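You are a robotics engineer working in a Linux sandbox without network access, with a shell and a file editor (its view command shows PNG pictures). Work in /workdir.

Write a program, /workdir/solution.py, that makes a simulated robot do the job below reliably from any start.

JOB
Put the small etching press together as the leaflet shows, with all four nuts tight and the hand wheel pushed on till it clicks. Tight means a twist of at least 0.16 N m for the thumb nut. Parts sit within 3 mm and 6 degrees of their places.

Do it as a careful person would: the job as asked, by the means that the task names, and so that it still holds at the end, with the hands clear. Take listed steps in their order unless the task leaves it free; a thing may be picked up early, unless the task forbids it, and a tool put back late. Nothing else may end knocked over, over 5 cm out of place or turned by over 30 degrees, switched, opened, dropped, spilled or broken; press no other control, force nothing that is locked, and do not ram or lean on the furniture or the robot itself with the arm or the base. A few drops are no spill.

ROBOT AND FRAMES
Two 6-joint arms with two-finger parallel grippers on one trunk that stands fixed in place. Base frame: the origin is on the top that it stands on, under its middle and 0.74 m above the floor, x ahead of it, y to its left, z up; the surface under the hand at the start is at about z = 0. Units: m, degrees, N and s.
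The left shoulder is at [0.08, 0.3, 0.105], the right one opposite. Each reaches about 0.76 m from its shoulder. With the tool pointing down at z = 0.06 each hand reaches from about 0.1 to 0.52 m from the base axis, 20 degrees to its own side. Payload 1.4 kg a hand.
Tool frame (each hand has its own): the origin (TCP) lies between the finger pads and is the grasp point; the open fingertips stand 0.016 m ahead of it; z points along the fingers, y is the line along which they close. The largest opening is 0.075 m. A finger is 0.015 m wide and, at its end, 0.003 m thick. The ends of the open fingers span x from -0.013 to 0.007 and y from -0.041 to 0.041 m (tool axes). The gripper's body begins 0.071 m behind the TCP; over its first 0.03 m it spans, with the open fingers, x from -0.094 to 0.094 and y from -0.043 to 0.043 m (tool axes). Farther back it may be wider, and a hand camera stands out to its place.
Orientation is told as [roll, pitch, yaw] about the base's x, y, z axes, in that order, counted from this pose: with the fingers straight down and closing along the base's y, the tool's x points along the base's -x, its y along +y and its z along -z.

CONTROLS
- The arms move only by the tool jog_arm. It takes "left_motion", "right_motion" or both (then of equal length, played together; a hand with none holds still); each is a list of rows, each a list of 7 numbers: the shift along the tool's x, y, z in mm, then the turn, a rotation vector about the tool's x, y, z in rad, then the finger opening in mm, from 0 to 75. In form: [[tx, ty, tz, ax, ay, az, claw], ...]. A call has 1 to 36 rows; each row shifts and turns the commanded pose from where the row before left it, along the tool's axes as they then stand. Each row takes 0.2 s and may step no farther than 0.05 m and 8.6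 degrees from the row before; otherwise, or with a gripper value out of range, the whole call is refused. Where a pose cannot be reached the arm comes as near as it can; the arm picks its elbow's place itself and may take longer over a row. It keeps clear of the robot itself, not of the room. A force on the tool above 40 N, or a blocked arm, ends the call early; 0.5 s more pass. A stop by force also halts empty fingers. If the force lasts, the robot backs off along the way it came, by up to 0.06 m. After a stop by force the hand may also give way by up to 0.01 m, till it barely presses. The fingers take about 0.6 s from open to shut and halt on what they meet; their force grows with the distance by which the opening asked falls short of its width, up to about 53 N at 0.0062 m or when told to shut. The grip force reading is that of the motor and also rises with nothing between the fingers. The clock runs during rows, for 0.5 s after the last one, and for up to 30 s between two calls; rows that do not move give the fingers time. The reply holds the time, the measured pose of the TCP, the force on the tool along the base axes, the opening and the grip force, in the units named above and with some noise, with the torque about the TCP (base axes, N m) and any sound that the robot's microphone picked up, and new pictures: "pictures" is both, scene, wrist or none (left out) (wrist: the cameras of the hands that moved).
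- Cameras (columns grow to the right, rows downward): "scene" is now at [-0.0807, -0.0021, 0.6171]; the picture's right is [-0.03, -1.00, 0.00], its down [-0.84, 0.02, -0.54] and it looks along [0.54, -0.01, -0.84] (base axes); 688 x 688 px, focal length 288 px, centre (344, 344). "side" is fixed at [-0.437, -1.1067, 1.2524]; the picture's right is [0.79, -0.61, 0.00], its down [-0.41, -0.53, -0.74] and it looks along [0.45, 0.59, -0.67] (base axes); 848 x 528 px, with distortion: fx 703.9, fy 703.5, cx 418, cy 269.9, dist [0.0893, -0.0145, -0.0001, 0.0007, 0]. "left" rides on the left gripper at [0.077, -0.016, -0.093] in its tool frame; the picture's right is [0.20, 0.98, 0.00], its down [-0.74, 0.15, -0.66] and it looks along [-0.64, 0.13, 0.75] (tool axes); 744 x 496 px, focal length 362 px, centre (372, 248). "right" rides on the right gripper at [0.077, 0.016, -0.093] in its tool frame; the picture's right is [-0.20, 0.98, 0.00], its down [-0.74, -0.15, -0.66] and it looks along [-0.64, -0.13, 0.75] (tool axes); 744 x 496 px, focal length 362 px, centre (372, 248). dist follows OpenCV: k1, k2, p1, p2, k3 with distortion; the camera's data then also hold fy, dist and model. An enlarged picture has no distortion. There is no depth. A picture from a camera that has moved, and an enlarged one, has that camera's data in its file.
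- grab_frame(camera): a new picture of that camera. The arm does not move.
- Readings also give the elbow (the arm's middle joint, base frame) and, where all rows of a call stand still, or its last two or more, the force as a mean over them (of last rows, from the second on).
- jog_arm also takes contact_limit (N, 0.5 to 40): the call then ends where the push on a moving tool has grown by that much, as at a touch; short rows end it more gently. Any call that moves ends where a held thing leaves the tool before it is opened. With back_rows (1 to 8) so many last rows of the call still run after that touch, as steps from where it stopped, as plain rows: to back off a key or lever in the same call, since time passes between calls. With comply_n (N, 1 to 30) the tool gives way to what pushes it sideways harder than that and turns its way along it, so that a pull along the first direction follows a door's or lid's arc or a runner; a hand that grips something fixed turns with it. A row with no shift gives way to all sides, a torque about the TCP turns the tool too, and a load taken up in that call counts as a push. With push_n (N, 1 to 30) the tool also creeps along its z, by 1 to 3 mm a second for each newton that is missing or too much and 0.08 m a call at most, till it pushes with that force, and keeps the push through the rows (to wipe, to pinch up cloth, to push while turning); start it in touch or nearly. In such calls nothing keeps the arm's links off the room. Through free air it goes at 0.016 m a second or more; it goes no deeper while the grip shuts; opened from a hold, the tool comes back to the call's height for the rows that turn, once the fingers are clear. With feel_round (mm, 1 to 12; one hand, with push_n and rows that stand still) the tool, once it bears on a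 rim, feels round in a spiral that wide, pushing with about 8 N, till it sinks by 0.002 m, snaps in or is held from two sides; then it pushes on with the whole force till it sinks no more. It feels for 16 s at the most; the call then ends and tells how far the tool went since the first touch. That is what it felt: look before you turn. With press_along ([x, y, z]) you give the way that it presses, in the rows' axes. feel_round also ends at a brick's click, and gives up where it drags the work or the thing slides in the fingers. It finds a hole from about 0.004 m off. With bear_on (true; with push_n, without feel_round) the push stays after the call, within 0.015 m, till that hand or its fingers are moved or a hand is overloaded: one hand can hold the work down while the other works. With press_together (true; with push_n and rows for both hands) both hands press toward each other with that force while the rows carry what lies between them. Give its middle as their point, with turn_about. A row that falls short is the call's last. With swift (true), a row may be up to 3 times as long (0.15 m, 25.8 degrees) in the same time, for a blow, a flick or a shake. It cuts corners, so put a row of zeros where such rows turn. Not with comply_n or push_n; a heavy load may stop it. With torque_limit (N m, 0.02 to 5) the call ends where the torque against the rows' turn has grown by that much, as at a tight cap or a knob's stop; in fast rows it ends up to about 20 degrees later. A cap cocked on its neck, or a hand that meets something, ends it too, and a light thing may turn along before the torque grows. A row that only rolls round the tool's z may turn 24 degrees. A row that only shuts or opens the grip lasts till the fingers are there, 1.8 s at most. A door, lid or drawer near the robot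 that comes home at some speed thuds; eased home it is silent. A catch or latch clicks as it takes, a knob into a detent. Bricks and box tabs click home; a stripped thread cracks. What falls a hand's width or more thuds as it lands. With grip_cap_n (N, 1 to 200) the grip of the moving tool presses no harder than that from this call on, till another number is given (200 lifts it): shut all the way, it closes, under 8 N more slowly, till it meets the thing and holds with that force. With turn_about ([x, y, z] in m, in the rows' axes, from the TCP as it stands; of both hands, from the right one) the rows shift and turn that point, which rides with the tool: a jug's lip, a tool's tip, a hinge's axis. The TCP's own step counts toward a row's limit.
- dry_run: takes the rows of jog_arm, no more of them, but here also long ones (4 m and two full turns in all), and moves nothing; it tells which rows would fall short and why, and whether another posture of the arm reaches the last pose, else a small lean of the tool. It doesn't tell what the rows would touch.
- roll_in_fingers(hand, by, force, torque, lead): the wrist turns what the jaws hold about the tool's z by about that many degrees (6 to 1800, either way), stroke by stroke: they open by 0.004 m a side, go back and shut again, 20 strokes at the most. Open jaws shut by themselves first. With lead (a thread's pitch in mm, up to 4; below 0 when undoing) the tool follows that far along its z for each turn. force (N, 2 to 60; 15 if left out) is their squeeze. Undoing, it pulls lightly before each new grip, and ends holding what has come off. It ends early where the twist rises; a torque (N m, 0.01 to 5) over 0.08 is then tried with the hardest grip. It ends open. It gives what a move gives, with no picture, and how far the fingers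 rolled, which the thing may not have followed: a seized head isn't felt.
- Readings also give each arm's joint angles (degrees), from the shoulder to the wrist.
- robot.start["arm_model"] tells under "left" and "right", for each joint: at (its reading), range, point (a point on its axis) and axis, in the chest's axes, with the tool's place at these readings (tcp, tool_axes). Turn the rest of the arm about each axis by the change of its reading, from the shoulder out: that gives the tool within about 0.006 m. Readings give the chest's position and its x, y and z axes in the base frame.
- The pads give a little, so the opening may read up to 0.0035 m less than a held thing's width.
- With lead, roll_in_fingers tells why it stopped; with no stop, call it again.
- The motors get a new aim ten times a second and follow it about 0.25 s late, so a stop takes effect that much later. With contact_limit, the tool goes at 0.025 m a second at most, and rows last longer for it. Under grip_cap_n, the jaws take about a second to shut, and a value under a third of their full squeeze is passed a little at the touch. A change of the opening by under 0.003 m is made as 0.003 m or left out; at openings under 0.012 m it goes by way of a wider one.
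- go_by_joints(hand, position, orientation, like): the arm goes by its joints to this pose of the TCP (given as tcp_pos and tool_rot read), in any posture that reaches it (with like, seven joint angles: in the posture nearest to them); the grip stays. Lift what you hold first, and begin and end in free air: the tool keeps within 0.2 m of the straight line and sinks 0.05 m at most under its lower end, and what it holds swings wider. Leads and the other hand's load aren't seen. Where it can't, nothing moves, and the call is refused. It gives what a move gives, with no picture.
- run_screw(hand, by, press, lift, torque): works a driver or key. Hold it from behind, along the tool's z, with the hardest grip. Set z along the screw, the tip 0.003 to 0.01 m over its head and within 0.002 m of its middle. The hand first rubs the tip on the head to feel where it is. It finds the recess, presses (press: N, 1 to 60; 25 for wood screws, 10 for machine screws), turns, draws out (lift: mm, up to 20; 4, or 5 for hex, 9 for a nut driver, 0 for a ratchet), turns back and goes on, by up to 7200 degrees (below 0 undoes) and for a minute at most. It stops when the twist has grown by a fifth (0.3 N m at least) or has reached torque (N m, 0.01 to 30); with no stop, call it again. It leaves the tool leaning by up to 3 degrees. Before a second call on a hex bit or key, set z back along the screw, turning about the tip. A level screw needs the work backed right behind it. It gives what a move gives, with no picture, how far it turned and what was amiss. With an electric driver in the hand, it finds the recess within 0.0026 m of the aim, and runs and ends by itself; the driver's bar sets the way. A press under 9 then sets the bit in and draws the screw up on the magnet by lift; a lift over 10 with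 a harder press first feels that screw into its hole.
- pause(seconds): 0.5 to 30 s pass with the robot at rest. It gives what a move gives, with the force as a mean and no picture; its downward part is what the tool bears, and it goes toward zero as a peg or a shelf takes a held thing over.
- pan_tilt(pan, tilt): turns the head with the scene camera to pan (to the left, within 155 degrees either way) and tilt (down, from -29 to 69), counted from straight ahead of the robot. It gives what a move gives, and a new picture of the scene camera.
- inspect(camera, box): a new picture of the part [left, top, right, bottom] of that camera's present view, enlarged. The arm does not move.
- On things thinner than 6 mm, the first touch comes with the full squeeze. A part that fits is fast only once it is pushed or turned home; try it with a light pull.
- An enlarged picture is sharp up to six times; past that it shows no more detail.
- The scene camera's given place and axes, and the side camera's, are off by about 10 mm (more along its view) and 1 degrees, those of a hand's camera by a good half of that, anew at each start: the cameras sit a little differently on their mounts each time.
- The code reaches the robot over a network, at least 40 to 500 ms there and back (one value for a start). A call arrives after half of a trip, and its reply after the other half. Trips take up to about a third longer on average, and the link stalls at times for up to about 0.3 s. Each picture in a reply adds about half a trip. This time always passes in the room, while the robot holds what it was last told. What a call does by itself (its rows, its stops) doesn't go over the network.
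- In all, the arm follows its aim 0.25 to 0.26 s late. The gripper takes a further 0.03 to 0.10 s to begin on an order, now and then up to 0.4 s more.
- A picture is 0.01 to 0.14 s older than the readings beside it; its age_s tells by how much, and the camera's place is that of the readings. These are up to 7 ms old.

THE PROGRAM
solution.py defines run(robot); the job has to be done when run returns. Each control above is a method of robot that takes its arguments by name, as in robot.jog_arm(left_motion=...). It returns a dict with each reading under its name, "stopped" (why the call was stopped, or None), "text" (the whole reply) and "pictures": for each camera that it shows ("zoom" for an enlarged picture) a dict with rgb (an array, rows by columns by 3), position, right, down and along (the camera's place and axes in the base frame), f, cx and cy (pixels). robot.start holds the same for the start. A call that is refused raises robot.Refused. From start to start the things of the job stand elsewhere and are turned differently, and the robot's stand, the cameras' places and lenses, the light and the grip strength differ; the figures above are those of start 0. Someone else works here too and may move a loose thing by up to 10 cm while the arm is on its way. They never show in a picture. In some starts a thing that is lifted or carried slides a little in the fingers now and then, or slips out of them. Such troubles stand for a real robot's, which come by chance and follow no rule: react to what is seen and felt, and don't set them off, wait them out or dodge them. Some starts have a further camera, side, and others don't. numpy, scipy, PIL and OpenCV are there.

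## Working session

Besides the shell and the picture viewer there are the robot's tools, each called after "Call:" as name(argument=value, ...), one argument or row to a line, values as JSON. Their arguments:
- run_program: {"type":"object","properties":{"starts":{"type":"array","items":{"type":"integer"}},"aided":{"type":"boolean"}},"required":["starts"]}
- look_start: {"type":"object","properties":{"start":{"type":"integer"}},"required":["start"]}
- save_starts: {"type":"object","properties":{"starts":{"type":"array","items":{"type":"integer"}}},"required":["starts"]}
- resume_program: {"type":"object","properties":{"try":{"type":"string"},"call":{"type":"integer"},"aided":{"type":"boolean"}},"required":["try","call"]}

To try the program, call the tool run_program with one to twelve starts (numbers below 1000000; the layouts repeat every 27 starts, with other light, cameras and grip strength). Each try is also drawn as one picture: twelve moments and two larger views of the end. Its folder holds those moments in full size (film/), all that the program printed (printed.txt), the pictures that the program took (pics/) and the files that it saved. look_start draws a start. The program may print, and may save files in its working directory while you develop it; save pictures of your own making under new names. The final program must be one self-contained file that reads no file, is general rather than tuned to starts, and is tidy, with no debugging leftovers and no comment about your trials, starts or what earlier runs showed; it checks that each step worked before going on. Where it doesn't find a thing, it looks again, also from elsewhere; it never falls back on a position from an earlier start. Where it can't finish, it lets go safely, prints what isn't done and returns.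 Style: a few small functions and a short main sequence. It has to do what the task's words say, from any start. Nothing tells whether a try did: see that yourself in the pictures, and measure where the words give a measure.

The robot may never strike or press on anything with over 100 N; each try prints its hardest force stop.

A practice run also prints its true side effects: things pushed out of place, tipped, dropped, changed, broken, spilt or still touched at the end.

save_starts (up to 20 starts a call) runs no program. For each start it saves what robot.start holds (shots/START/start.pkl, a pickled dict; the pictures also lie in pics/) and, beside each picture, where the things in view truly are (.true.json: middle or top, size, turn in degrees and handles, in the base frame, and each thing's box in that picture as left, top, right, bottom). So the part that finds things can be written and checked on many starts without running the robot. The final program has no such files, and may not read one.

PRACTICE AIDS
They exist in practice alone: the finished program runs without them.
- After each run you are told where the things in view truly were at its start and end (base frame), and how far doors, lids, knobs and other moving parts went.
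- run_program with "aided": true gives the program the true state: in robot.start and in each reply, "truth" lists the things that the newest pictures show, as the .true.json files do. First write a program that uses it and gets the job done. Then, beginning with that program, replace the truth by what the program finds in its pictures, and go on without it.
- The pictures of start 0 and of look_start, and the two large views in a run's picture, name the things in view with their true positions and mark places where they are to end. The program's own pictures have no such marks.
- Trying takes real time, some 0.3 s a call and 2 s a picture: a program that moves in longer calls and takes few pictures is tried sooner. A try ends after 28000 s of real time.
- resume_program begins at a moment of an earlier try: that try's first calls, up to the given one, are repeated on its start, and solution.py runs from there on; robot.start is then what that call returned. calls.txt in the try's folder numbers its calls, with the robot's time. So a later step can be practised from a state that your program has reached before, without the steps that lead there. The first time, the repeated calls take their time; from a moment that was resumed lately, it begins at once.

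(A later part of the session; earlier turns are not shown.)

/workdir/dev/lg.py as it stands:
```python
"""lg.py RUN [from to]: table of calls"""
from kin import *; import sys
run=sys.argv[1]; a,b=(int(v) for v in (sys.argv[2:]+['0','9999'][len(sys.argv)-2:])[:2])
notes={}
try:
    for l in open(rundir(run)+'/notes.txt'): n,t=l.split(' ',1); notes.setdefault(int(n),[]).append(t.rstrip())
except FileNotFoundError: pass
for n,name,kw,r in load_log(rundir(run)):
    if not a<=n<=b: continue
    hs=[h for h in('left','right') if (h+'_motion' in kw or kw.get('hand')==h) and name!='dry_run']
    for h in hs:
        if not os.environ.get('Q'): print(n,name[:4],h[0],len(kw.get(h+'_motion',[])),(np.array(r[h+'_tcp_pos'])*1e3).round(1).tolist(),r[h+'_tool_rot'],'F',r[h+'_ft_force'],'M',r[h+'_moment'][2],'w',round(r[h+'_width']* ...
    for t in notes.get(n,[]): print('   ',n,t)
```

```bash
cd /workdir/dev; python3 lg.py 34.43 740 802 | cut -c1-230; cat p_7nut.py
```

```text
741 jog_ r 26 [458.8, -265.2, 144.2] [2.5, -5.9, 0.3] F [-10.1, -1.5, -4.4] M 0.07 w 34.3 0   
    741    follow miss [-0.3 2.9 3.6 | 1.6 -0.1 -0.0] dq [-0.24  0.04 -0.88  0.68 -1.58 -0.01] bias [ 0.1 -0.4  0.5 -0.3 -0.3 -0. ]
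742 jog_ r 5 [459.5, -267.3, 96.3] [1.1, 0.9, 0.5] F [-8.0, -1.7, -1.0] M 0.05 w 34.3 0   
    742    follow miss [-0.4 1.2 2.2 | 0.8 -0.3 -0.1] dq [-0.15 -0.48  0.27 -0.13 -0.79 -0.02] bias [ 0.1 -0.1  0.5 -0.3  0.2 -0. ]
    743 match thumb nut 0.99 moved [-23.5 0.1 -4.7 | -0.4 0.6 -0.1]
    743 match thumb nut 0.70 moved [-29.9 4.8 4.7 | -8.4 -6.0 -0.9]
    743 match thumb nut 0.59 moved [-31.0 -0.2 1.1 | -4.7 -7.5 1.4]
    743 match thumb nut 0.85 moved [-25.8 -1.0 -4.5 | 15.6 -8.1 0.3]
    743 match thumb nut 0.94 moved [-15.4 -3.6 -15.5 | 8.8 -4.2 4.1]
    743 match thumb nut 0.90 moved [-14.4 -0.7 -15.3 | 0.2 3.2 -0.0]
    743 match thumb nut 0.76 moved [-21.4 2.2 -8.9 | -12.8 7.3 -1.0]
744 jog_ r 5 [453.9, -267.9, 69.3] [0.1, 3.5, 0.4] F [0.8, -0.7, 3.8] M 0.09 w 34.3 0   
    744    follow miss [-2.6 0.2 -0.2 | 0.2 0.7 -0.1] dq [-0.06  0.1   0.01  0.59 -0.29  0.04] bias [ 0.1 -0.2  0.5 -0.7  0.4 -0. ]
745 jog_ r 4 [454.4, -268.3, 44.9] [-0.1, 3.1, 0.4] F [0.7, -0.6, 3.2] M 0.0 w 34.3 0   
    745    follow miss [-2.1 0.8 0.4 | 0.0 0.3 -0.0] dq [ 0.1  -0.19  0.3   0.22 -0.06  0.1 ] bias [ 0.1 -0.2  0.3 -0.8  0.4 -0. ]
    746 match thumb nut 0.99 moved [0.2 0.7 0.3 | -0.2 0.2 0.0]
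    746 STEER [-2.5 0.0 7.0 | 0.2 0.1 -0.0]
747 jog_ r 9 [456.8, -266.7, 38.1] [-0.1, 2.7, 0.6] F [-0.4, -0.6, 3.6] M 0.1 w 34.3 0   
    747    follow miss [0.2 0.8 0.4 | 0.2 -0.3 0.1] dq [ 0.03 -0.29  0.37 -0.38 -0.19 -0.06] bias [ 0.1 -0.   0.1 -0.6  0.5  0. ]
    748 match thumb nut 0.97 moved [1.2 0.2 0.2 | 0.0 0.1 -0.0]
    748 STEER [-0.9 0.7 0.1 | 0.2 -0.4 0.1]
749 jog_ r 9 [457.0, -266.8, 20.7] [-0.1, 2.8, 0.6] F [0.8, -0.8, 4.0] M 0.08 w 34.3 0   
    749    follow miss [0.5 0.5 0.7 | -0.1 0.1 0.1] dq [ 0.1   0.24 -0.55  0.43  0.08  0.04] bias [ 0.1 -0.   0.1 -0.6  0.5  0. ]
    749 GRASP thumb nut [-0.5 1.2 0.7 | 0.1 -0.3 0.2]
750 jog_ r 1 [457.1, -266.8, 20.5] [-0.1, 2.8, 0.6] F [-0.3, -0.4, 6.2] M 0.03 w 21.1 52   
751 jog_ r 6 [461.0, -266.7, 48.8] [-0.1, 2.5, 0.6] F [-2.0, -0.1, -3.5] M 0.07 w 20.7 52   
    751    follow miss [3.5 -0.2 -2.7 | -0.0 -0.2 -0.0] dq [-0.05  0.73 -0.69 -0.29  0.02 -0.05] bias [ 0.1 -0.   0.5 -0.4  0.5  0. ]
    752 match thumb nut 0.98 moved [0.8 -0.2 0.1 | -0.0 0.2 -0.0]
    752 HELD [-1.3 -0.2 0.6 | 0.1 0.5 0.2]
    752 PUT [150.0 110.0 0.0 | 0.0 0.0 90.0]
753 jog_ r 7 [464.5, -267.3, 137.2] [0.5, -5.6, 0.4] F [2.8, -0.2, -1.9] M 0.01 w 20.7 52   
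    753    follow miss [4.0 -1.0 -4.1 | -0.0 0.5 -0.2] dq [-0.2   1.71 -1.86  0.67 -0.03  0.05] bias [ 0.1 -0.7  1.2 -0.8  0.5  0. ]
754 jog_ r 22 [145.2, 103.7, 161.0] [-0.7, -11.3, 91.1] F [-0.7, -8.4, -4.8] M -0.08 w 20.7 52   
    754    follow miss [-0.1 3.6 21.4 | 4.6 0.2 -0.0] dq [-0.32 -3.   -0.12 -1.31 -1.11 -0.09] bias [ 0.3 -0.7  1.2 -0.8  0.5  0.1]
755 jog_ r 9 [145.1, 98.5, 48.9] [0.5, 1.0, 91.3] F [-0.7, -1.2, 3.2] M -0.05 w 20.7 52   
    755    follow miss [-1.5 -1.7 6.6 | 0.5 -0.5 0.5] dq [ 0.32 -1.42  0.89 -0.08  0.36 -0.18] bias [ 0.3 -0.   0.7 -0.8  0.3  0.1]
756 jog_ r 8 [149.0, 99.0, 40.0] [1.7, 1.2, 90.2] F [-1.1, -2.8, 1.6] M -0.1 w 20.7 52   
    756    follow miss [2.1 -1.1 1.1 | 0.3 0.5 -0.4] dq [-0.51 -0.41  0.42 -0.2  -0.52 -0.07] bias [ 0.3 -0.   0.7 -0.8  0.3  0.1]
    756 LOWER [-1.0 -1.9 17.6 | 0.5 -0.3 -0.4]
757 jog_ r 8 [147.0, 100.2, 33.2] [1.0, 1.0, 90.8] F [0.9, -0.5, 2.5] M -0.04 w 20.7 52   
    757    follow miss [1.0 0.0 3.3 | 0.6 0.1 -0.1] dq [-0.2  -0.66  0.31 -0.19 -0.18 -0.11] bias [ 0.3 -0.   0.7 -0.8  0.3  0.1]
    757 LOWER [0.2 -1.0 10.9 | 0.1 -0.6 -0.1]
758 jog_ r 8 [145.3, 100.8, 26.4] [1.1, 1.0, 91.0] F [0.6, -0.4, 6.3] M -0.07 w 20.7 52   
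    758    follow miss [-0.6 0.7 3.2 | 0.6 0.1 0.1] dq [ 0.02 -0.57  0.17 -0.13 -0.21 -0.1 ] bias [ 0.3 -0.   0.7 -0.8  0.3  0.1]
    758 LOWER [0.9 0.6 4.2 | 0.1 -0.6 0.1]
759 jog_ r 7 [145.6, 100.8, 26.3] [0.9, 1.0, 91.1] F [1.2, 2.5, 7.5] M -0.07 w 20.7 52   
    759    follow miss [-1.3 0.9 8.1 | 0.6 -0.0 0.3] dq [ 0.19 -0.76 -0.61  0.81 -0.09 -0.16] bias [ 0.3 -0.   0.7 -0.8  0.3  0.1]
    759 LOWER [1.1 1.3 4.1 | -0.0 -0.6 0.3]
760 jog_ r 2 [147.2, 99.7, 27.1] [1.2, 1.1, 90.7] F [-1.5, -6.7, -2.6] M -0.04 w 20.7 52   
761 jog_ r 2 [148.9, 100.3, 27.5] [1.2, 1.0, 90.4] F [-1.8, -6.8, -2.2] M 0.0 w 20.7 52   
762 jog_ r 1 [147.5, 100.5, 27.6] [1.2, 0.8, 90.6] F [-0.3, 0.7, -0.7] M 0.01 w 34.3 0   
763 jog_ r 8 [149.7, 103.2, 81.5] [1.1, 0.1, 90.5] F [-2.8, -12.0, -4.0] M -0.04 w 34.7 0   
    763    follow miss [3.0 2.6 4.4 | 0.8 -0.1 -0.2] dq [-0.33  0.14 -1.36  0.43 -0.06 -0.15] bias [0. 0. 0. 0. 0. 0.]
764 jog_ r 6 [151.9, 105.7, 141.9] [-0.3, -7.6, 90.4] F [-0.8, -0.7, -4.2] M 0.01 w 34.7 0   
    764    follow miss [3.2 2.6 1.0 | 0.3 0.4 -0.4] dq [-0.54  1.02 -1.97  0.77 -0.48 -0.09] bias [ 0.  -0.6  0.7 -0.5  0.   0. ]
765 go_b r 0 [150.0, 105.8, 142.0] [-0.3, -7.6, 90.6] F [2.2, 8.5, 2.2] M 0.05 w 34.7 0   
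766 jog_ r 36 [135.8, -553.6, 152.0] [-1.1, 1.5, -71.1] F [2.8, -7.6, 4.6] M 0.07 w 34.7 0   
767 jog_ r 8 [77.0, -547.6, 150.6] [-1.2, 2.3, -84.9] F [2.7, -8.4, 3.2] M 0.11 w 34.7 0   
    767    follow miss [-5.9 2.4 -2.6 | 0.0 1.8 -0.1] dq [-0.09 -0.51  1.23 -0.52  1.83  0.02] bias [ 0.1 -0.3  0.  -0.1 -0.7 -0. ]
768 jog_ l 1 [84.8, 543.1, 153.2] [-1.6, 4.8, 86.3] F [-0.4, -2.8, -1.3] M -0.07 w 32.8 0   
770 jog_ l 36 [149.8, 151.5, 143.8] [-1.4, 3.4, -69.9] F [4.6, -3.6, 3.9] M -0.05 w 32.8 0   
771 jog_ l 5 [135.1, 146.3, 142.4] [-1.1, 3.4, -75.3] F [2.6, -3.4, 3.0] M -0.05 w 32.8 0   
    771    follow miss [2.3 0.9 0.5 | -0.6 -0.6 -1.0] dq [-0.21 -0.74  0.38 -0.46  0.3  -1.21] bias [ 0.1  0.1 -0.1  0.   0.   0.8]
772 jog_ l 5 [129.2, 145.4, 91.5] [-1.9, 4.8, -73.7] F [2.1, 0.7, 3.6] M -0.1 w 32.8 0   
    772    follow miss [-3.5 -0.1 -0.6 | 0.5 0.4 0.5] dq [ 0.61  0.29 -0.01  0.29 -0.14  1.07] bias [ 0.1 -0.  -0.1 -0.1  0.   0.1]
    773 match thumb nut 0.92 moved [11.5 0.5 -0.3 | 0.6 -1.3 0.2]
    773 match thumb nut 0.67 moved [8.2 1.2 -1.4 | 1.2 -10.7 -0.8]
    773 match thumb nut 0.68 moved [9.5 -0.8 -2.2 | 14.7 -4.5 -1.1]
    773 match thumb nut 0.55 moved [13.7 -4.4 -0.6 | -0.5 1.2 -0.5]
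    773 match thumb nut 0.74 moved [13.2 1.9 -0.4 | 1.1 13.7 0.9]
    773 match thumb nut 0.70 moved [12.3 4.3 -1.0 | -5.9 5.5 1.0]
    773 match thumb nut 0.67 moved [9.9 4.1 -2.1 | -4.7 -5.9 -0.6]
774 jog_ l 5 [148.7, 127.7, 70.4] [0.1, 4.7, -73.6] F [-4.4, 5.4, -2.9] M 0.11 w 32.8 0   
    774    follow miss [-1.3 1.2 -1.4 | 0.4 -0.0 0.2] dq [ 0.23  0.03  0.38 -0.08  0.18  0.47] bias [-0.1 -0.  -0.4 -0.1 -0.1 -0.1]
775 jog_ l 4 [149.8, 126.7, 46.3] [0.2, 4.6, -73.7] F [-1.8, -1.9, 3.3] M 0.08 w 32.8 0   
    775    follow miss [0.2 -0.3 -0.2 | 0.2 -0.3 0.1] dq [ 0.18  0.21 -0.13  0.04  0.35  0.31] bias [-0.1 -0.2 -0.3 -0.1 -0.1 -0.1]
    776 match thumb nut 0.70 moved [-0.3 -1.4 1.1 | -1.0 0.8 0.0]
    776 STEER [-0.7 0.5 5.8 | 1.4 0.9 0.1]
777 jog_ l 10 [149.1, 124.4, 40.4] [-1.5, 3.6, -74.3] F [2.3, 0.7, 3.6] M -0.07 w 32.8 0   
    777    follow miss [0.7 -1.2 -0.0 | -0.2 0.3 -0.2] dq [-0.17  0.24 -0.26 -0.03 -0.3  -0.42] bias [ 0.  -0.3 -0.1 -0.1  0.1  0.1]
    778 match thumb nut 0.81 moved [0.2 0.2 -0.0 | -0.3 0.5 0.0]
    778 STEER [1.6 -0.2 -0.0 | 0.2 0.1 -0.3]
779 jog_ l 9 [148.8, 125.7, 40.6] [-1.2, 3.9, -74.2] F [0.8, 0.1, 2.1] M -0.04 w 32.8 0   
    779    follow miss [-1.3 0.0 -0.2 | 0.1 -0.1 -0.0] dq [ 0.32 -0.04  0.1   0.01  0.1   0.31] bias [ 0.  -0.3 -0.1 -0.1  0.   0.1]
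    780 match thumb nut 0.72 moved [-1.2 -0.6 0.1 | -0.1 0.3 -0.0]
    780 STEER [-0.1 0.5 -0.1 | 0.9 0.4 -0.3]
781 jog_ l 8 [147.0, 126.6, 25.7] [-1.4, 4.1, -74.3] F [-1.0, -1.0, 7.0] M -0.11 w 32.4 0   
    781    follow miss [-1.8 0.8 3.1 | 0.1 0.2 -0.2] dq [ 0.24 -0.47 -0.26  0.91 -0.13  0.07] bias [ 0.  -0.3 -0.1 -0.1  0.   0.1]
782 jog_ l 4 [146.4, 126.6, 23.7] [-1.4, 4.0, -74.4] F [-0.4, 0.5, 6.2] M -0.1 w 32.4 0   
    782    follow miss [-0.8 -0.0 2.6 | -0.1 -0.0 -0.2] dq [ 0.18 -0.43 -0.24  0.57 -0.    0.03] bias [ 0.  -0.3 -0.1 -0.1  0.   0.1]
    782 GRASP thumb nut [-1.5 -1.9 1.1 | 0.7 0.5 -0.6]
783 jog_ l 1 [146.6, 126.5, 23.0] [-1.4, 4.0, -74.3] F [0.6, 0.9, 8.1] M -0.02 w 21.5 52   
784 jog_ l 5 [146.7, 126.4, 54.4] [-1.5, 3.3, -74.3] F [0.4, -1.3, -5.1] M -0.02 w 21.5 52   
    784    follow miss [0.0 -0.2 0.9 | -0.6 -0.0 0.0] dq [-0.14 -0.6   0.26 -0.26 -0.23 -0.1 ] bias [ 0.   0.  -0.3  0.1  0.   0.1]
    785 match thumb nut 0.74 moved [0.3 -0.6 0.2 | 0.5 0.0 0.0]
    785 HELD [-2.1 0.1 0.9 | 0.6 -0.0 -0.6]
786 jog_ l 7 [146.4, 127.4, 140.5] [-1.4, 3.8, -74.1] F [-1.6, 6.2, -5.0] M -0.02 w 21.5 52   
    786    follow miss [-0.3 1.3 -2.0 | 0.4 -0.0 0.2] dq [ 0.06  0.06  0.47 -0.14  0.23  0.27] bias [ 0.   0.  -0.6  0.1  0.   0.1]
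787 jog_ l 12 [241.1, 190.9, 143.0] [0.3, 5.1, -29.5] F [-6.8, 3.1, -4.2] M -0.06 w 21.5 52   
    787    follow miss [0.2 1.6 0.1 | 0.4 0.2 0.0] dq [-0.15  0.21 -0.16  0.33  0.27 -0.14] bias [ 0.1 -0.1 -0.5 -0.1  0.   0.2]
    788 match thumb nut 0.83 moved [0.0 0.1 -0.0 | 0.2 0.0 0.0]
    788 match shape26 0.83 moved [-1.1 -0.1 0.4 | -0.0 -0.1 0.1]
    788 STEER [0.4 2.5 -0.3 | 0.4 0.6 -0.1]
789 jog_ l 4 [238.9, 185.0, 135.6] [-0.6, 4.0, -29.7] F [6.4, -3.4, 4.7] M -0.08 w 21.5 52   
    789    follow miss [0.5 -2.8 1.6 | -0.4 -0.3 0.0] dq [ 0.33  0.01 -0.45  0.   -0.19  0.36] bias [ 0.1 -0.1 -0.2 -0.1  0.   0.2]
    790 match thumb nut 0.70 moved [-0.2 0.1 0.1 | 0.3 0.3 0.0]
    790 match shape26 0.89 moved [0.6 -0.8 -0.2 | -0.1 -0.0 -0.0]
    790 STEER [0.9 -2.1 8.0 | 0.0 0.0 0.1]
791 jog_ l 10 [239.5, 188.1, 126.6] [-0.4, 3.9, -29.8] F [1.5, 1.6, 4.0] M -0.07 w 21.5 52   
    791    follow miss [0.1 0.5 -0.6 | -0.2 -0.1 0.0] dq [-0.15 -0.19  0.3  -0.29 -0.08 -0.11] bias [ 0.2  0.  -0.4  0.1  0.1  0.3]
    792 match thumb nut 0.76 moved [-0.3 0.2 0.4 | 0.2 0.1 0.0]
    792 match shape26 0.88 moved [0.8 -0.1 0.4 | 0.0 -0.3 0.1]
    792 STEER [-0.7 0.5 -0.5 | -0.1 0.2 -0.0]
793 jog_ l 10 [238.9, 188.4, 126.4] [-0.4, 4.1, -29.7] F [0.8, 0.9, 3.1] M -0.08 w 21.5 52   
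    793    follow miss [-0.8 0.0 -0.4 | 0.2 0.2 0.0] dq [0.1  0.06 0.07 0.09 0.04 0.14] bias [ 0.2  0.  -0.4  0.1  0.   0.3]
    794 match thumb nut 0.63 moved [0.2 -0.2 -0.3 | -0.1 -0.2 -0.0]
    794 match shape26 0.90 moved [-0.9 -0.3 -0.2 | -0.1 0.1 -0.1]
    794 STEER [-0.8 0.2 -1.0 | 0.0 0.3 0.1]
795 jog_ l 9 [239.7, 187.5, 126.0] [-0.4, 3.8, -29.7] F [2.1, -0.7, 2.9] M -0.07 w 21.5 52   
    795    follow miss [0.4 -0.6 -0.2 | -0.0 -0.2 -0.0] dq [ 0.12 -0.02  0.04 -0.19  0.08  0.09] bias [ 0.2  0.  -0.4  0.2  0.   0.3]
    796 match thumb nut 0.79 moved [0.1 -0.0 -0.0 | 0.0 -0.0 -0.0]
    796 match shape26 0.84 moved [0.3 0.0 -0.0 | 0.0 0.0 0.1]
    796 STEER [0.3 -0.1 -1.3 | 0.1 -0.1 -0.1]
797 jog_ l 6 [240.3, 187.2, 119.6] [-0.2, 5.8, -29.8] F [0.4, 0.8, 1.9] M -0.09 w 21.5 52   
    797    follow miss [0.0 -0.1 0.9 | 0.0 -0.2 -0.2] dq [ 0.14 -0.15 -0.09  0.06  0.16 -0.01] bias [ 0.2  0.  -0.4  0.2  0.   0.3]
798 jog_ l 8 [240.3, 187.4, 115.3] [-0.8, 3.1, -29.3] F [6.4, -4.5, 5.8] M -0.12 w 21.5 52   
    798    follow miss [0.8 -0.5 6.3 | -0.4 -0.6 0.1] dq [-0.01 -0.58 -0.98  0.82 -0.01  0.07] bias [ 0.2  0.  -0.4  0.2  0.   0.3]
    798 LOWER [1.2 -0.1 5.0 | -0.0 -0.7 0.1]
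799 jog_ l 7 [240.4, 187.3, 115.2] [-0.7, 3.1, -29.4] F [1.7, -1.4, 12.9] M -0.08 w 21.5 52   
    799    follow miss [0.9 -0.6 9.3 | -0.4 -0.7 0.1] dq [ 0.   -0.7  -1.55  1.41  0.02  0.06] bias [ 0.2  0.  -0.4  0.2  0.   0.3]
    799 LOWER [1.4 -0.0 5.3 | -0.0 -0.8 0.1]
    800 match thumb nut 0.85 moved [-0.3 0.2 0.1 | 0.7 1.1 0.0]
    800 match shape26 0.87 moved [0.6 -0.1 0.2 | 0.4 0.1 -0.1]
    800 LOW thumb nut [-0.0 0.2 4.8 | -0.3 0.2 0.2]
801 jog_ l 2 [240.0, 187.4, 115.5] [-0.7, 3.1, -29.5] F [-0.1, 0.2, 1.3] M -0.07 w 21.5 52   
802 jog_ l 2 [240.0, 187.3, 115.5] [-0.7, 3.1, -29.6] F [0.7, -0.4, 0.0] M -0.04 w 21.5 52   
# ---------------------------------------------------------------- the thumb nuts

SNUG = .38  # N m as read, of which about .1 is the wrist's friction


def stroke_poses(arm, part, height):
    """Tool poses round a nut at this height over its seat: clockwise as far as the wrist rolls, and bearing down."""
    stud = upright(arm.frame, arm.frame[2, 3]) @ part.seat
    out = stud[:2, 3] - arm.points[0, :2]
    middle = np.arctan2(out[1], out[0]) / DEG - yaw_of(stud)
    helix = np.linspace((108, max(height, 0)), (-108, max(height - .004, 0)), 30)
    return [stud @ pinch(0, 0, .0065 + z, middle + turn) for turn, z in helix]


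def twist_on(arm):
    """Turn on in small steps; tells whether the twist stays at a tight nut's."""
    twists = [0]
    while len(twists) < (16 if max(twists) > .2 else 7) and abs(arm.q[5]) < 113 * DEG and min(twists[-2:]) < SNUG:
        arm.send([arm.solve(arm.chain(arm.command)[0] @ spin('z', 2), arm.command)])
        twists.append(arm.reply[arm.side + '_moment'][2])
    note('TWIST', twists, round(arm.width, 1), round(arm.q[5] / DEG, 1))
    arm.relax()
    return min(twists[-2:]) >= SNUG


def stroke(arm, part, height):
    """Take a new grip on a nut and turn it; tells whether it came tight."""
    poses = stroke_poses(arm, part, height)
    back = [arm.joints(pose(at[:3, :3], poses[0][:3, 3])) for at in poses]
    arm.follow(back[np.argmin([abs(q[5] - arm.q[5]) for q in back])::-1])
    arm.approach(poses[0])
    arm.grip(0)
    try:
        with contextlib.suppress(Trouble):
            arm.follow([arm.joints(at) for at in poses[1:]], False, torque_limit=.18 if height < .0025 else .35)
        return holds(arm, part) and bool(arm.reply['stopped']) and twist_on(arm)
    finally:
        arm.grip(36)


def tighten(job, arm, part):
    """Turn a nut down its stud, stroke by stroke, till it bears on the bar and is tight."""
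    arm.relax()
    arm.grip(36)
    arm.held, tight = np.eye(4), False
    for _ in range(22):
        arm.reset()
        at, score = see_seat(job, arm, part)
        miss = gap(part.seat, at)
        note('NUT', fmt(miss), round(score, 2), tight)
        if score < .5 or norm(miss[:2]) > 3 * MM:
            raise Trouble('the thumb nut is not on its stud')
        if tight and miss[2] < 2 * MM:
            return
        tight = stroke(arm, part, miss[2])
    raise Trouble('a thumb nut does not get tight')
```

```bash
cd /workdir/dev; cat p_1geo.py p_3arm.py
```

```text
"""Assemble the small etching press.

Every part has a solid model that is matched to the edges in the pictures. The hand cameras measure
the held part against the frame, and the arms are steered joint by joint through their friction.
"""
import contextlib
import copy
import functools
import itertools
from typing import NamedTuple

import cv2
import numpy as np
from numpy.linalg import inv, norm
from scipy.optimize import least_squares
from scipy.spatial import ConvexHull
from scipy.spatial.transform import Rotation

MM = 1e-3
DEG = np.pi / 180


class Trouble(Exception):
    """A step did not work out."""


# ---------------------------------------------------------------- poses (4 x 4, metres)

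def rot(vector):
    return Rotation.from_rotvec(vector).as_matrix()


def pose(turn=np.eye(3), place=(0, 0, 0)):
    out = np.eye(4)
    out[:3, :3], out[:3, 3] = turn, place
    return out


def shift(x=0, y=0, z=0):
    return pose(place=(x, y, z))


def along(at, distance):
    """A shift along a pose's z."""
    return shift(*at[:3, 2] * distance)


def spin(axis, degrees):
    return pose(Rotation.from_euler(axis, degrees, degrees=True).as_matrix())


def twist(step):
    return pose(rot(step[3:]), step[:3])


def untwist(a):
    return np.r_[a[:3, 3], Rotation.from_matrix(a[:3, :3]).as_rotvec()]


def apply(a, points):
    return np.asarray(points) @ a[:3, :3].T + a[:3, 3]


def between(a, b, share):
    return a @ twist(share * untwist(inv(a) @ b))


def gap(a, b):
    """The shift and the turn that lead from a to b, along the outer axes."""
    return np.r_[b[:3, 3] - a[:3, 3], Rotation.from_matrix(b[:3, :3] @ a[:3, :3].T).as_rotvec()]


def yaw_of(a):
    return np.arctan2(a[1, 0], a[0, 0]) / DEG


def wrap(degrees):
    return (degrees + 180) % 360 - 180


def flat(x, y, z, yaw=0):
    return shift(x, y, z) @ spin('z', yaw)


def upright(a, z=0):
    return flat(*a[:2, 3], z, yaw_of(a))


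def pinch(x, y, z, heading, lean=0):
    """A tool pose with the fingertips at this point; lean tips the fingers away from the camera."""
    return flat(x, y, z, heading) @ spin('y', 180 - lean) @ shift(z=-15.5 * MM)


# ---------------------------------------------------------------- solid models (given in mm)

def box(xs, ys, zs):
    return [(x, y, z) for x in xs for y in ys for z in zs]


def drum(rings, at=(0, 0, 0), axis=2, sides=32):
    t = np.arange(sides) * 2 * np.pi / sides
    points = [np.c_[r * np.cos(t), r * np.sin(t), np.full(sides, h)] for r, h in rings]
    return np.roll(np.vstack(points), axis - 2, 1) + at


def hull_edges(corners, step):
    """Points along the edges of a convex piece: place, direction and both faces' normals."""
    hull, rows = ConvexHull(corners), []
    for i, (face, others) in enumerate(zip(hull.simplices, hull.neighbors)):
        for j, other in enumerate(others):
            n1, n2 = hull.equations[[i, other], :3]
            if other > i and n1 @ n2 < 0.9999:
                a, b = corners[np.delete(face, j)]
                count = max(1, round(norm(b - a) / step))
                rows += [np.r_[a + (b - a) * (k + .5) / count, (b - a) / norm(b - a), n1, n2] for k in range(count)]
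    return np.array(rows)


def ring_edges(radius, x, y, z):
    t = np.arange(20) * np.pi / 10
    out, up = np.c_[np.cos(t), np.sin(t), 0 * t], np.tile([0., 0, 1], (len(t), 1))
    return np.c_[(out * radius + (x, y, z)) * MM, np.cross(up, out), up, up]


class Shape:
    """Convex pieces with their edges; plain pieces only hide things, rings are circles on top faces."""

    def __init__(self, pieces, plain=(), rings=(), step=2.0):
        corners = [np.array(piece, float) * MM for piece in (*pieces, *plain)]
        self.corners = np.vstack(corners)
        self.planes = [np.unique(ConvexHull(c).equations.round(7), axis=0) for c in corners]
        edges = [self.exposed(hull_edges(c, step * MM), k) for k, c in enumerate(corners[:len(pieces)])]
        self.edges = np.vstack(edges + [ring_edges(*ring) for ring in rings])

    def exposed(self, edges, own):
        for a, b in ((6, 9), (9, 6)):
            for k, planes in enumerate(self.planes):
                beside = edges[:, :3] + .2 * MM * (edges[:, a:a + 3] - .5 * edges[:, b:b + 3])
                edges = edges[((beside @ planes[:, :3].T + planes[:, 3]).max(1) > 0) | (k == own)]
        return edges

    def plus(self, other, at):
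        """This shape with another on it that hides some of its edges."""
        both = copy.copy(self)
        both.planes = self.planes + [planes @ inv(at) for planes in other.planes]
        return both

    def hides(self, eye, points):
        rays = points - eye
        end, hidden = 1 - .4 * MM / norm(rays, axis=1), np.zeros(len(points), bool)
        for planes in self.planes:
            slope = rays @ planes[:, :3].T + 1e-13
            t = -(planes[:, :3] @ eye + planes[:, 3] + .03 * MM) / slope
            hidden |= np.where(slope < 0, t, 0).max(1, initial=0) < np.minimum(np.where(slope > 0, t, 9).min(1), end)
        return hidden

    def seen_from(self, eye):
        """The visible edge points, and how much each counts: outlines more than creases."""
        e = self.edges
        rays = (eye - e[:, :3]) / norm(eye - e[:, :3], axis=1)[:, None]
        a, b, bend = (e[:, 6:9] * rays).sum(1), (e[:, 9:] * rays).sum(1), (e[:, 6:9] * e[:, 9:]).sum(1)
        facing = np.minimum(a, b) > .15
        weight = np.where((a * b < 0) | facing & (bend > .9999), 1, .4 * (facing & (bend < .8)))
        keep = weight > 0
        keep[keep] = ~self.hides(eye, e[keep, :3])
        return e[keep], weight[keep]


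def frame_shape():
    pieces = [box((-99.6, 99.6), (-54.4, 54.4), (1.4, 6.7))]
    for a in (1, -1):
        pieces += [box((a * 75.2, a * 84.9), (-33.5, 33.5), (6.7, 38.2)),
                   box((-5.6, 5.6), (a * 35.1, a * 46.9), (6.7, 19.6))]
        for b in (1, -1):
            post = ((5.6, 6.7), (43.6, 6.7), (35.7, 77.6), (8.2, 77.6), (5.6, 74.9))
            pieces += [[(a * x, b * y, z) for y in (35.1, 46.9) for x, z in post],
                       drum([(3.2, 77.6), (3.2, 98), (1.8, 100)], (a * 26, b * 41, 0), sides=16),
                       box((a * 75.2, a * 84.9), (b * 30.8, b * 33.5), (38.2, 42.9))]
    return Shape(pieces, step=2.5)


def roller_shape(front, collar=()):
    return Shape([drum([(12.5, -33.7), (14, -32.2), (14, 32.2), (12.5, 33.7)], axis=1),
                  drum([(5, -33.7), (5, -49.8), (4, -50.8)], axis=1, sides=16),
                  drum([(5, 33.7), (5, front - 1), (4, front)], axis=1, sides=16), *collar])


@functools.cache
def finger_shape(opening):
    tip, knee = box((-6.5, 5.5), (0, 2.76), (15.5,)), box((-27.4, 7.2), (0, 6.4), (-12.8,))
    root, block = box((-55.8, 7.2), (2.05, 19.3), (-44.1,)), box((-60, 7.3), (1.9, 22), (-44.1, -66))

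    def both(*pieces):
        return [[(x, side * (y + opening / 2), z) for x, y, z in piece] for piece in pieces for side in (1, -1)]
    return Shape(both(tip + knee, knee + root), both(block) + [box((-94, -15), (-62, 62), (-62, -100))], step=1.5)


SHAPES = {
    'frame': frame_shape(),
    'tray': Shape([box((-126, 126), (-125, 125), (0, 14))], step=5),
    'lower roller': roller_shape(51),
    'top roller': roller_shape(71, [drum([(7.5, 50.7), (7.5, 53.5)], axis=1, sides=16)]),
    'bed plate': Shape([box((-100, 100), (-28, 28), (0, 6))]),
    'felt': Shape([box((-55, 55), (-26, 26), (0, 4))]),
    'bearing bar': Shape([box((-37, 37), (-8, 8), (0, 9.8)), box((-4.9, 4.9), (-5.7, 5.7), (-9, 0))],
                         rings=[(3.7, x, 0, 9.8) for x in (26, -26)]),
    'thumb nut': Shape([drum([(11.3, 4.1), (11.3, 14)])], [drum([(7, 0), (7, 4.1)])], [(3.2, 0, 0, 14)]),
    'hand wheel': Shape([drum([(26, 17), (28, 19), (28, 26.2), (26, 28.2)]), drum([(10, 0), (10, 17)])],
                        rings=[(7.8, 0, 0, 29), (22, 0, 0, 28.2)]),
}


# ---------------------------------------------------------------- arms

HIGH = .14  # the tool clears the frame at this height
JOINTS = [0, 1, 3, 4, 5, 6]
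FRICTION = np.array([.69, 1.32, 1.13, 1.18, 1.33, .9]) * DEG  # how far the command leads a moving joint
PLAY = np.array([.21, .06, .05, .06, .19, .09]) * DEG  # how far its reading leads it
RUN_UP = np.array([.9, .8, 1, -1, 1.7, 1.2]) * DEG  # a shorter move sticks and jumps
STIFFNESS = np.array([75, 80, 80, 10, 10, 6])  # N m per radian
LIKELY_ERRORS = (.01, .01, .01, .04, .04, .05, .008, .008, .004)  # of the joints' zeros and the shoulder's place


def ease(count):
    return .5 - .5 * np.cos(np.linspace(0, np.pi, count + 1)[1:])


class Arm:
    """One arm. Joint angles count as the motors do; poses are the true ones, as far as they are known."""

    def __init__(self, robot, side):
        self.robot, self.side = robot, side
        model, chest = robot.start['arm_model'][side], np.array(robot.start['chest position'])
        self.home = np.radians(model['at'])[JOINTS]
        self.low, self.high = (np.radians(model['range'])[JOINTS] + (2.5 * DEG, -2.5 * DEG)).T
        self.points, self.axes = np.array(model['point'])[JOINTS] + chest, np.array(model['axis'])[JOINTS]
        self.tool = pose(Rotation.from_matrix(np.transpose(model['tool_axes'])).as_matrix(), model['tcp'] + chest)
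        self.errors, self.sightings, self.frame, self.held = np.zeros(9), [], None, np.eye(4)
        self.command, self.bias, self.claw, self.adrift = self.home, np.zeros(6), 75, False
        self.read(robot.start)
        self.command = self.aim = self.q
        self.mount = inv(self.chain(self.q)[0]) @ camera_pose(robot.start['pictures'][side])

    def chain(self, q):
        """The tool's pose by the motors, and its Jacobian."""
        at, axes, points = np.eye(4), [], []
        for turn, axis, point in zip(rot(self.axes * (q - self.home)[:, None]), self.axes, self.points):
            axes.append(at[:3, :3] @ axis)
            points.append(apply(at, point))
            at = at @ pose(turn, point - turn @ point)
        at = at @ self.tool
        return at, np.vstack([np.cross(axes, at[:3, 3] - points).T, np.transpose(axes)])

    def solve(self, goal, q, low=-np.inf, high=np.inf):
        """Joint angles for a pose; at a joint's end the tool leans rather than miss the place."""
        weight = np.array([1, 1, 1, .03, .03, .03])
        for _ in range(40):
            at, jacobian = self.chain(q)
            miss, jacobian, free = weight * gap(at, goal), jacobian * weight[:, None], np.ones(6, bool)
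            for _ in range(2):
                used = jacobian * free
                step = np.linalg.solve(used.T @ used + 1e-7 * np.eye(6), used.T @ miss)
                free &= ~((q >= high) & (step > 0) | (q <= low) & (step < 0))
            q = np.clip(q + step * .3 / max(.3, np.abs(step).max()), low, high)
            if np.abs(step).max() < 1e-5:
                break
        return q

    def place(self, q, errors=None):
        errors = self.errors if errors is None else errors
        return shift(*errors[6:]) @ self.chain(q + errors[:6])[0]

    def joints(self, goal, near=None):
        offset = self.errors[:6]
        near = self.posture(goal) if near is None else near
        return self.solve(shift(*-self.errors[6:]) @ goal, near + offset, self.low + offset, self.high + offset) - offset

    def distance(self, at):
        return norm(at[:2, 3] - self.points[0, :2])

    def reaches(self, goal):
        return norm(gap(self.place(self.joints(goal)), goal) / (.002, .002, .002, .04, .04, .04)) < 1

    def strain(self, goal):
        """How awkward a pose is: a rolled wrist counts a little, joints at their ends count a lot."""
        q = self.joints(goal)
        ends = np.maximum(6 * DEG - np.minimum(q - self.low, self.high - q), 0).sum()
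        return .1 * q[5] ** 2 + 5 * ends + 30 * norm(gap(self.place(q), goal) * (10, 10, 10, 1, 1, 1))

    def posture(self, goal):
        """Rough joint angles for a pose, with the elbow up."""
        out = goal[:3, 3] - .1 * goal[:3, 2] - self.points[0]
        bearing, heading = np.arctan2(out[1], out[0]), np.arctan2(-goal[0, 1], goal[1, 1])
        roll = wrap((heading - bearing) / DEG) * DEG
        return np.array([bearing * np.sign(self.axes[0, 2]), .2, 1.6, 1.2, np.pi / 2, -roll * np.sign(self.axes[0, 2])])

    @property
    def pose(self):
        return self.place(self.q)

    def read(self, reply):
        turn = Rotation.from_euler('xyz', reply[self.side + '_tool_rot'], degrees=True).as_matrix()
        at = pose(turn, reply[self.side + '_tcp_pos']) @ spin('y', 180)
        q = self.solve(at, np.radians(reply[self.side + '_joint angles'])[JOINTS])
        self.q = q - PLAY * np.clip((self.command - q - self.bias) / (FRICTION - PLAY), -1, 1)
        self.width, self.reply = reply[self.side + '_width'] / MM, reply

    def learn(self, frame):
        """Fit the joints' offsets so that the frame, seen from many postures, stands upright and in one place."""
        in_tool = inv(self.pose) @ frame
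        self.sightings = [s for s in self.sightings if np.abs(s[0] - self.q).max() > 4 * DEG][-11:] + [(self.q, in_tool)]

        def misses(errors):
            seen = np.array([gap(upright(frame), self.place(q, errors) @ at) for q, at in self.sightings])
            seen -= seen.mean(0) * (1, 1, 0, 0, 0, 1)
            return np.r_[np.ravel(seen / (MM, MM, MM, .005, .005, .012)), errors / LIKELY_ERRORS]
        self.errors = least_squares(misses, self.errors, loss='soft_l1', x_scale=.01, max_nfev=8).x
        return self.pose @ in_tool

    def rows(self, commands):
        """Rows for jog_arm that pass through these commanded joint angles, and the angles of each row."""
        steps = [self.command]
        for command in commands:
            change = gap(self.chain(steps[-1])[0], self.chain(command)[0])
            count = int(max(norm(change[:3]) / .04, norm(change[3:]) / .135)) + 1
            steps += list(np.linspace(steps[-1], command, count + 1)[1:])
        return self.moves(steps), steps[1:]

    def moves(self, steps):
        poses = [self.chain(q)[0] for q in steps]
        moves = [untwist(inv(a) @ b) / (MM, MM, MM, 1, 1, 1) for a, b in zip(poses, poses[1:])]
        return [[*move.tolist(), float(self.claw)] for move in moves]

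    def clears(self, goals):
        """Whether the arm can go through these poses without meeting the robot itself."""
        angles = [self.joints(goal) for goal in goals]
        rows = self.moves([*np.linspace(self.command, angles[0], 13), *angles[1:]])
        return 'fall short' not in self.robot.dry_run(**{self.side + '_motion': rows})['text']

    def send(self, commands, **options):
        rows, steps = self.rows(commands)
        for k in range(0, len(rows), 36):
            reply = self.robot.jog_arm(**{self.side + '_motion': rows[k:k + 36]}, **options)
            self.command = steps[k:k + 36][-1]
            self.read(reply)
            if reply['stopped'] or 'out of reach' in reply['text']:
                self.lose_track()
                raise Trouble(f"the {self.side} arm was stopped ({reply['stopped'] or 'out of reach'})")

    def lose_track(self):
        self.command, self.bias, self.adrift = self.q, np.zeros(6), True

    def reset(self):
        """In free air: make sure of the command, which the robot changes by itself at a stop or a release."""
        if np.abs(self.bias).max() > 2.2 * DEG:
            self.lose_track()
        if self.adrift:
            at, self.adrift = self.chain(self.command)[0] @ spin('y', 180), False
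            with contextlib.suppress(self.robot.Refused):
                self.read(self.robot.go_by_joints(
                    hand=self.side, position=at[:3, 3].tolist(), like=self.reply[self.side + '_joint angles'],
                    orientation=Rotation.from_matrix(at[:3, :3]).as_euler('xyz', degrees=True).tolist()))

    def follow(self, path, free=True, **options):
        """Move through these joint angles, each joint led by its friction and its load."""
        start, commands = self.q, []
        lead, way, anchor = np.clip(self.command - start - self.bias, -.6 * FRICTION, .6 * FRICTION), np.zeros(6), start
        idle = np.abs(np.array(path) - start).max(0) < .2 * DEG
        for q in path:
            moves = (np.abs(q - anchor) > .03 * DEG) & ~idle
            way, anchor = np.where(moves, np.sign(q - anchor), way), np.where(moves, q, anchor)
            lead = np.where(moves, way * FRICTION, lead)
            commands.append(np.clip(anchor + self.bias + lead, self.low - 2 * DEG, self.high + 2 * DEG))
        self.send(commands, **options)
        went = free & (np.abs(np.array(path) - path[-1]).max(0) > .7 * DEG)
        self.bias = self.bias + went * np.clip(.6 * (self.command - self.q - lead - self.bias), -.7 * DEG, .7 * DEG)
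        self.aim = np.where(idle, self.aim, self.command - lead - self.bias)

    def line(self, goal, step=.01, free=True):
        start, path = self.pose, [self.q]
        change = gap(start, goal)
        for share in ease(int(max(norm(change[:3]) / step, norm(change[3:]) / step / 7)) + 3):
            path.append(self.joints(between(start, goal, share), path[-1]))
        self.follow(path[1:], free)

    def miss(self, goal):
        """Where the held thing is, seen from its goal."""
        return untwist(inv(goal) @ self.pose @ self.held)

    def run_up(self, q, run):
        """Come to these angles from one side, so that the friction is the same each time."""
        count = int(np.abs(q - run - self.q).max() / .03) + 3
        self.follow([self.q + (q - run - self.q) * share for share in ease(count)] + list(np.linspace(q - run, q, 7)[1:]))

    def approach(self, goal):
        q = self.joints(goal @ inv(self.held), self.q)
        run = np.linalg.solve(self.chain(q)[1], np.r_[goal[:3, 2] * -.006, 0, 0, 0])
        self.run_up(q, np.where(np.abs(run) > .5 * DEG, np.sign(run) * np.maximum(np.abs(run), np.abs(RUN_UP)), RUN_UP))
        if norm(gap(self.pose, self.place(q))[:3]) > .014:
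            raise Trouble(f'the {self.side} hand is held up')

    def nudge(self, goal):
        """Make good the held thing's sideways miss with the wrist alone."""
        at, jacobian = self.chain(self.q + self.errors[:6])
        speeds = jacobian[:3] + np.cross(jacobian[3:].T, at[:3, :3] @ self.held[:3, 3]).T
        slopes = np.vstack([goal[:3, :2].T @ speeds, goal[:3, 2] @ jacobian[3:]])
        change = np.r_[0, 0, 0, np.linalg.solve(slopes[:, 3:], -self.miss(goal)[[0, 1, 5]])]
        moves = np.abs(change) > np.array([1, 1, 1, .08, .08, .4]) * DEG
        self.run_up(np.where(moves, self.aim + .6 * change, self.q), RUN_UP * moves)

    def steer(self, look, within, tries=14):
        """Bring the held thing to the goal that look() finds in each new picture, that closely across its z."""
        for _ in range(tries):
            goal = look()
            miss = self.miss(goal)
            note('STEER', fmt(miss))
            if max(norm(miss[:2]), abs(miss[2]), norm(miss[3:5]) * .07) > max(2.5 * MM, within):
                self.approach(goal)
            elif norm(miss[[0, 1, 5]] * (1, 1, .025)) > within:
                self.nudge(goal)
            else:
                return goal
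        return look()

    def dip(self, depth):
        """Go down by the shoulder alone, which is straight down at the height of the studs."""
        change = np.eye(6)[1] * -depth / self.chain(self.q)[1][2, 1]
        self.follow(np.linspace(self.q, self.q + change, 7)[1:], False)

    def slide(self, goal, height, step=.002, free=False):
        """Take the held thing straight to a height over its goal."""
        self.line(goal @ shift(z=height) @ inv(self.held), step, free)

    def lower(self, goal):
        """Take the held thing toward its goal until it bears on something; gives the height that is left."""
        while True:
            height = self.miss(goal)[2]
            step = np.clip(height + .004, .004, .01)
            self.slide(goal, height - step)
            left = self.miss(goal)[2]
            note('LOWER', fmt(self.miss(goal)))
            if height - left < .3 * step or left < -.002:
                return left

    def swing(self, goal):
        change = self.joints(goal) - self.q
        count = int(np.abs(change / (.07, .07, .07, .1, .1, .12)).max()) + 4
        self.follow([self.q + change * share for share in ease(count)])

    def travel(self, goal, height):
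        """Go up to a height, over, and down to the goal."""
        def raised(at):
            return shift(z=max(0, height - at[2, 3])) @ at
        if self.pose[2, 3] < height - .01:
            self.line(raised(self.pose), .02)
        self.reset()
        self.swing(raised(goal))
        if goal[2, 3] < height - MM:
            self.line(goal, .02)

    def drag(self, goals):
        """Take a load along: the command leads by more and more, until the joints keep up."""
        last = self.q
        for goal in goals + goals[-1:] * 8:
            if norm(gap(self.pose, goals[-1]) / (.007, .007, 1, 1, 1, .04)) < 1:
                return
            lead, last = self.command - last + .7 * (last - self.q), self.joints(goal, self.q)
            self.send([np.clip(last + np.clip(lead, -.25, .25), self.low, self.high)])

    def park(self, outward=85):
        bearing = outward if self.side == 'left' else -outward
        self.travel(flat(*self.points[0, :2], 0, bearing) @ pinch(.26, 0, .135, 0), HIGH)

    def relax(self):
        """Take the push out of the command."""
        self.bias = np.zeros(6)
        for _ in range(2):
            self.send(np.linspace(self.command, self.q, 3)[1:])

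    def grip(self, opening, force=200):
        self.claw, self.adrift = opening, self.adrift or self.claw == 0
        with contextlib.suppress(Trouble):
            self.send([self.command], grip_cap_n=force)

    def view(self, blockers=()):
        picture = self.robot.grab_frame(camera=self.side)['pictures'][self.side]
        return View(picture, self.pose @ self.mount, [(finger_shape(round(self.width)), self.pose), *blockers])

    def find_fingers(self):
        """Measure where the camera sits on the hand."""
        view = self.view()
        view.blockers = []
        seen, score = match(view, finger_shape(round(self.width, 1)), self.pose, freedom(self.pose, view.pose, 5, .5), 800)
        if score > .8:
            self.mount = inv(seen) @ view.pose
        return score > .8
```

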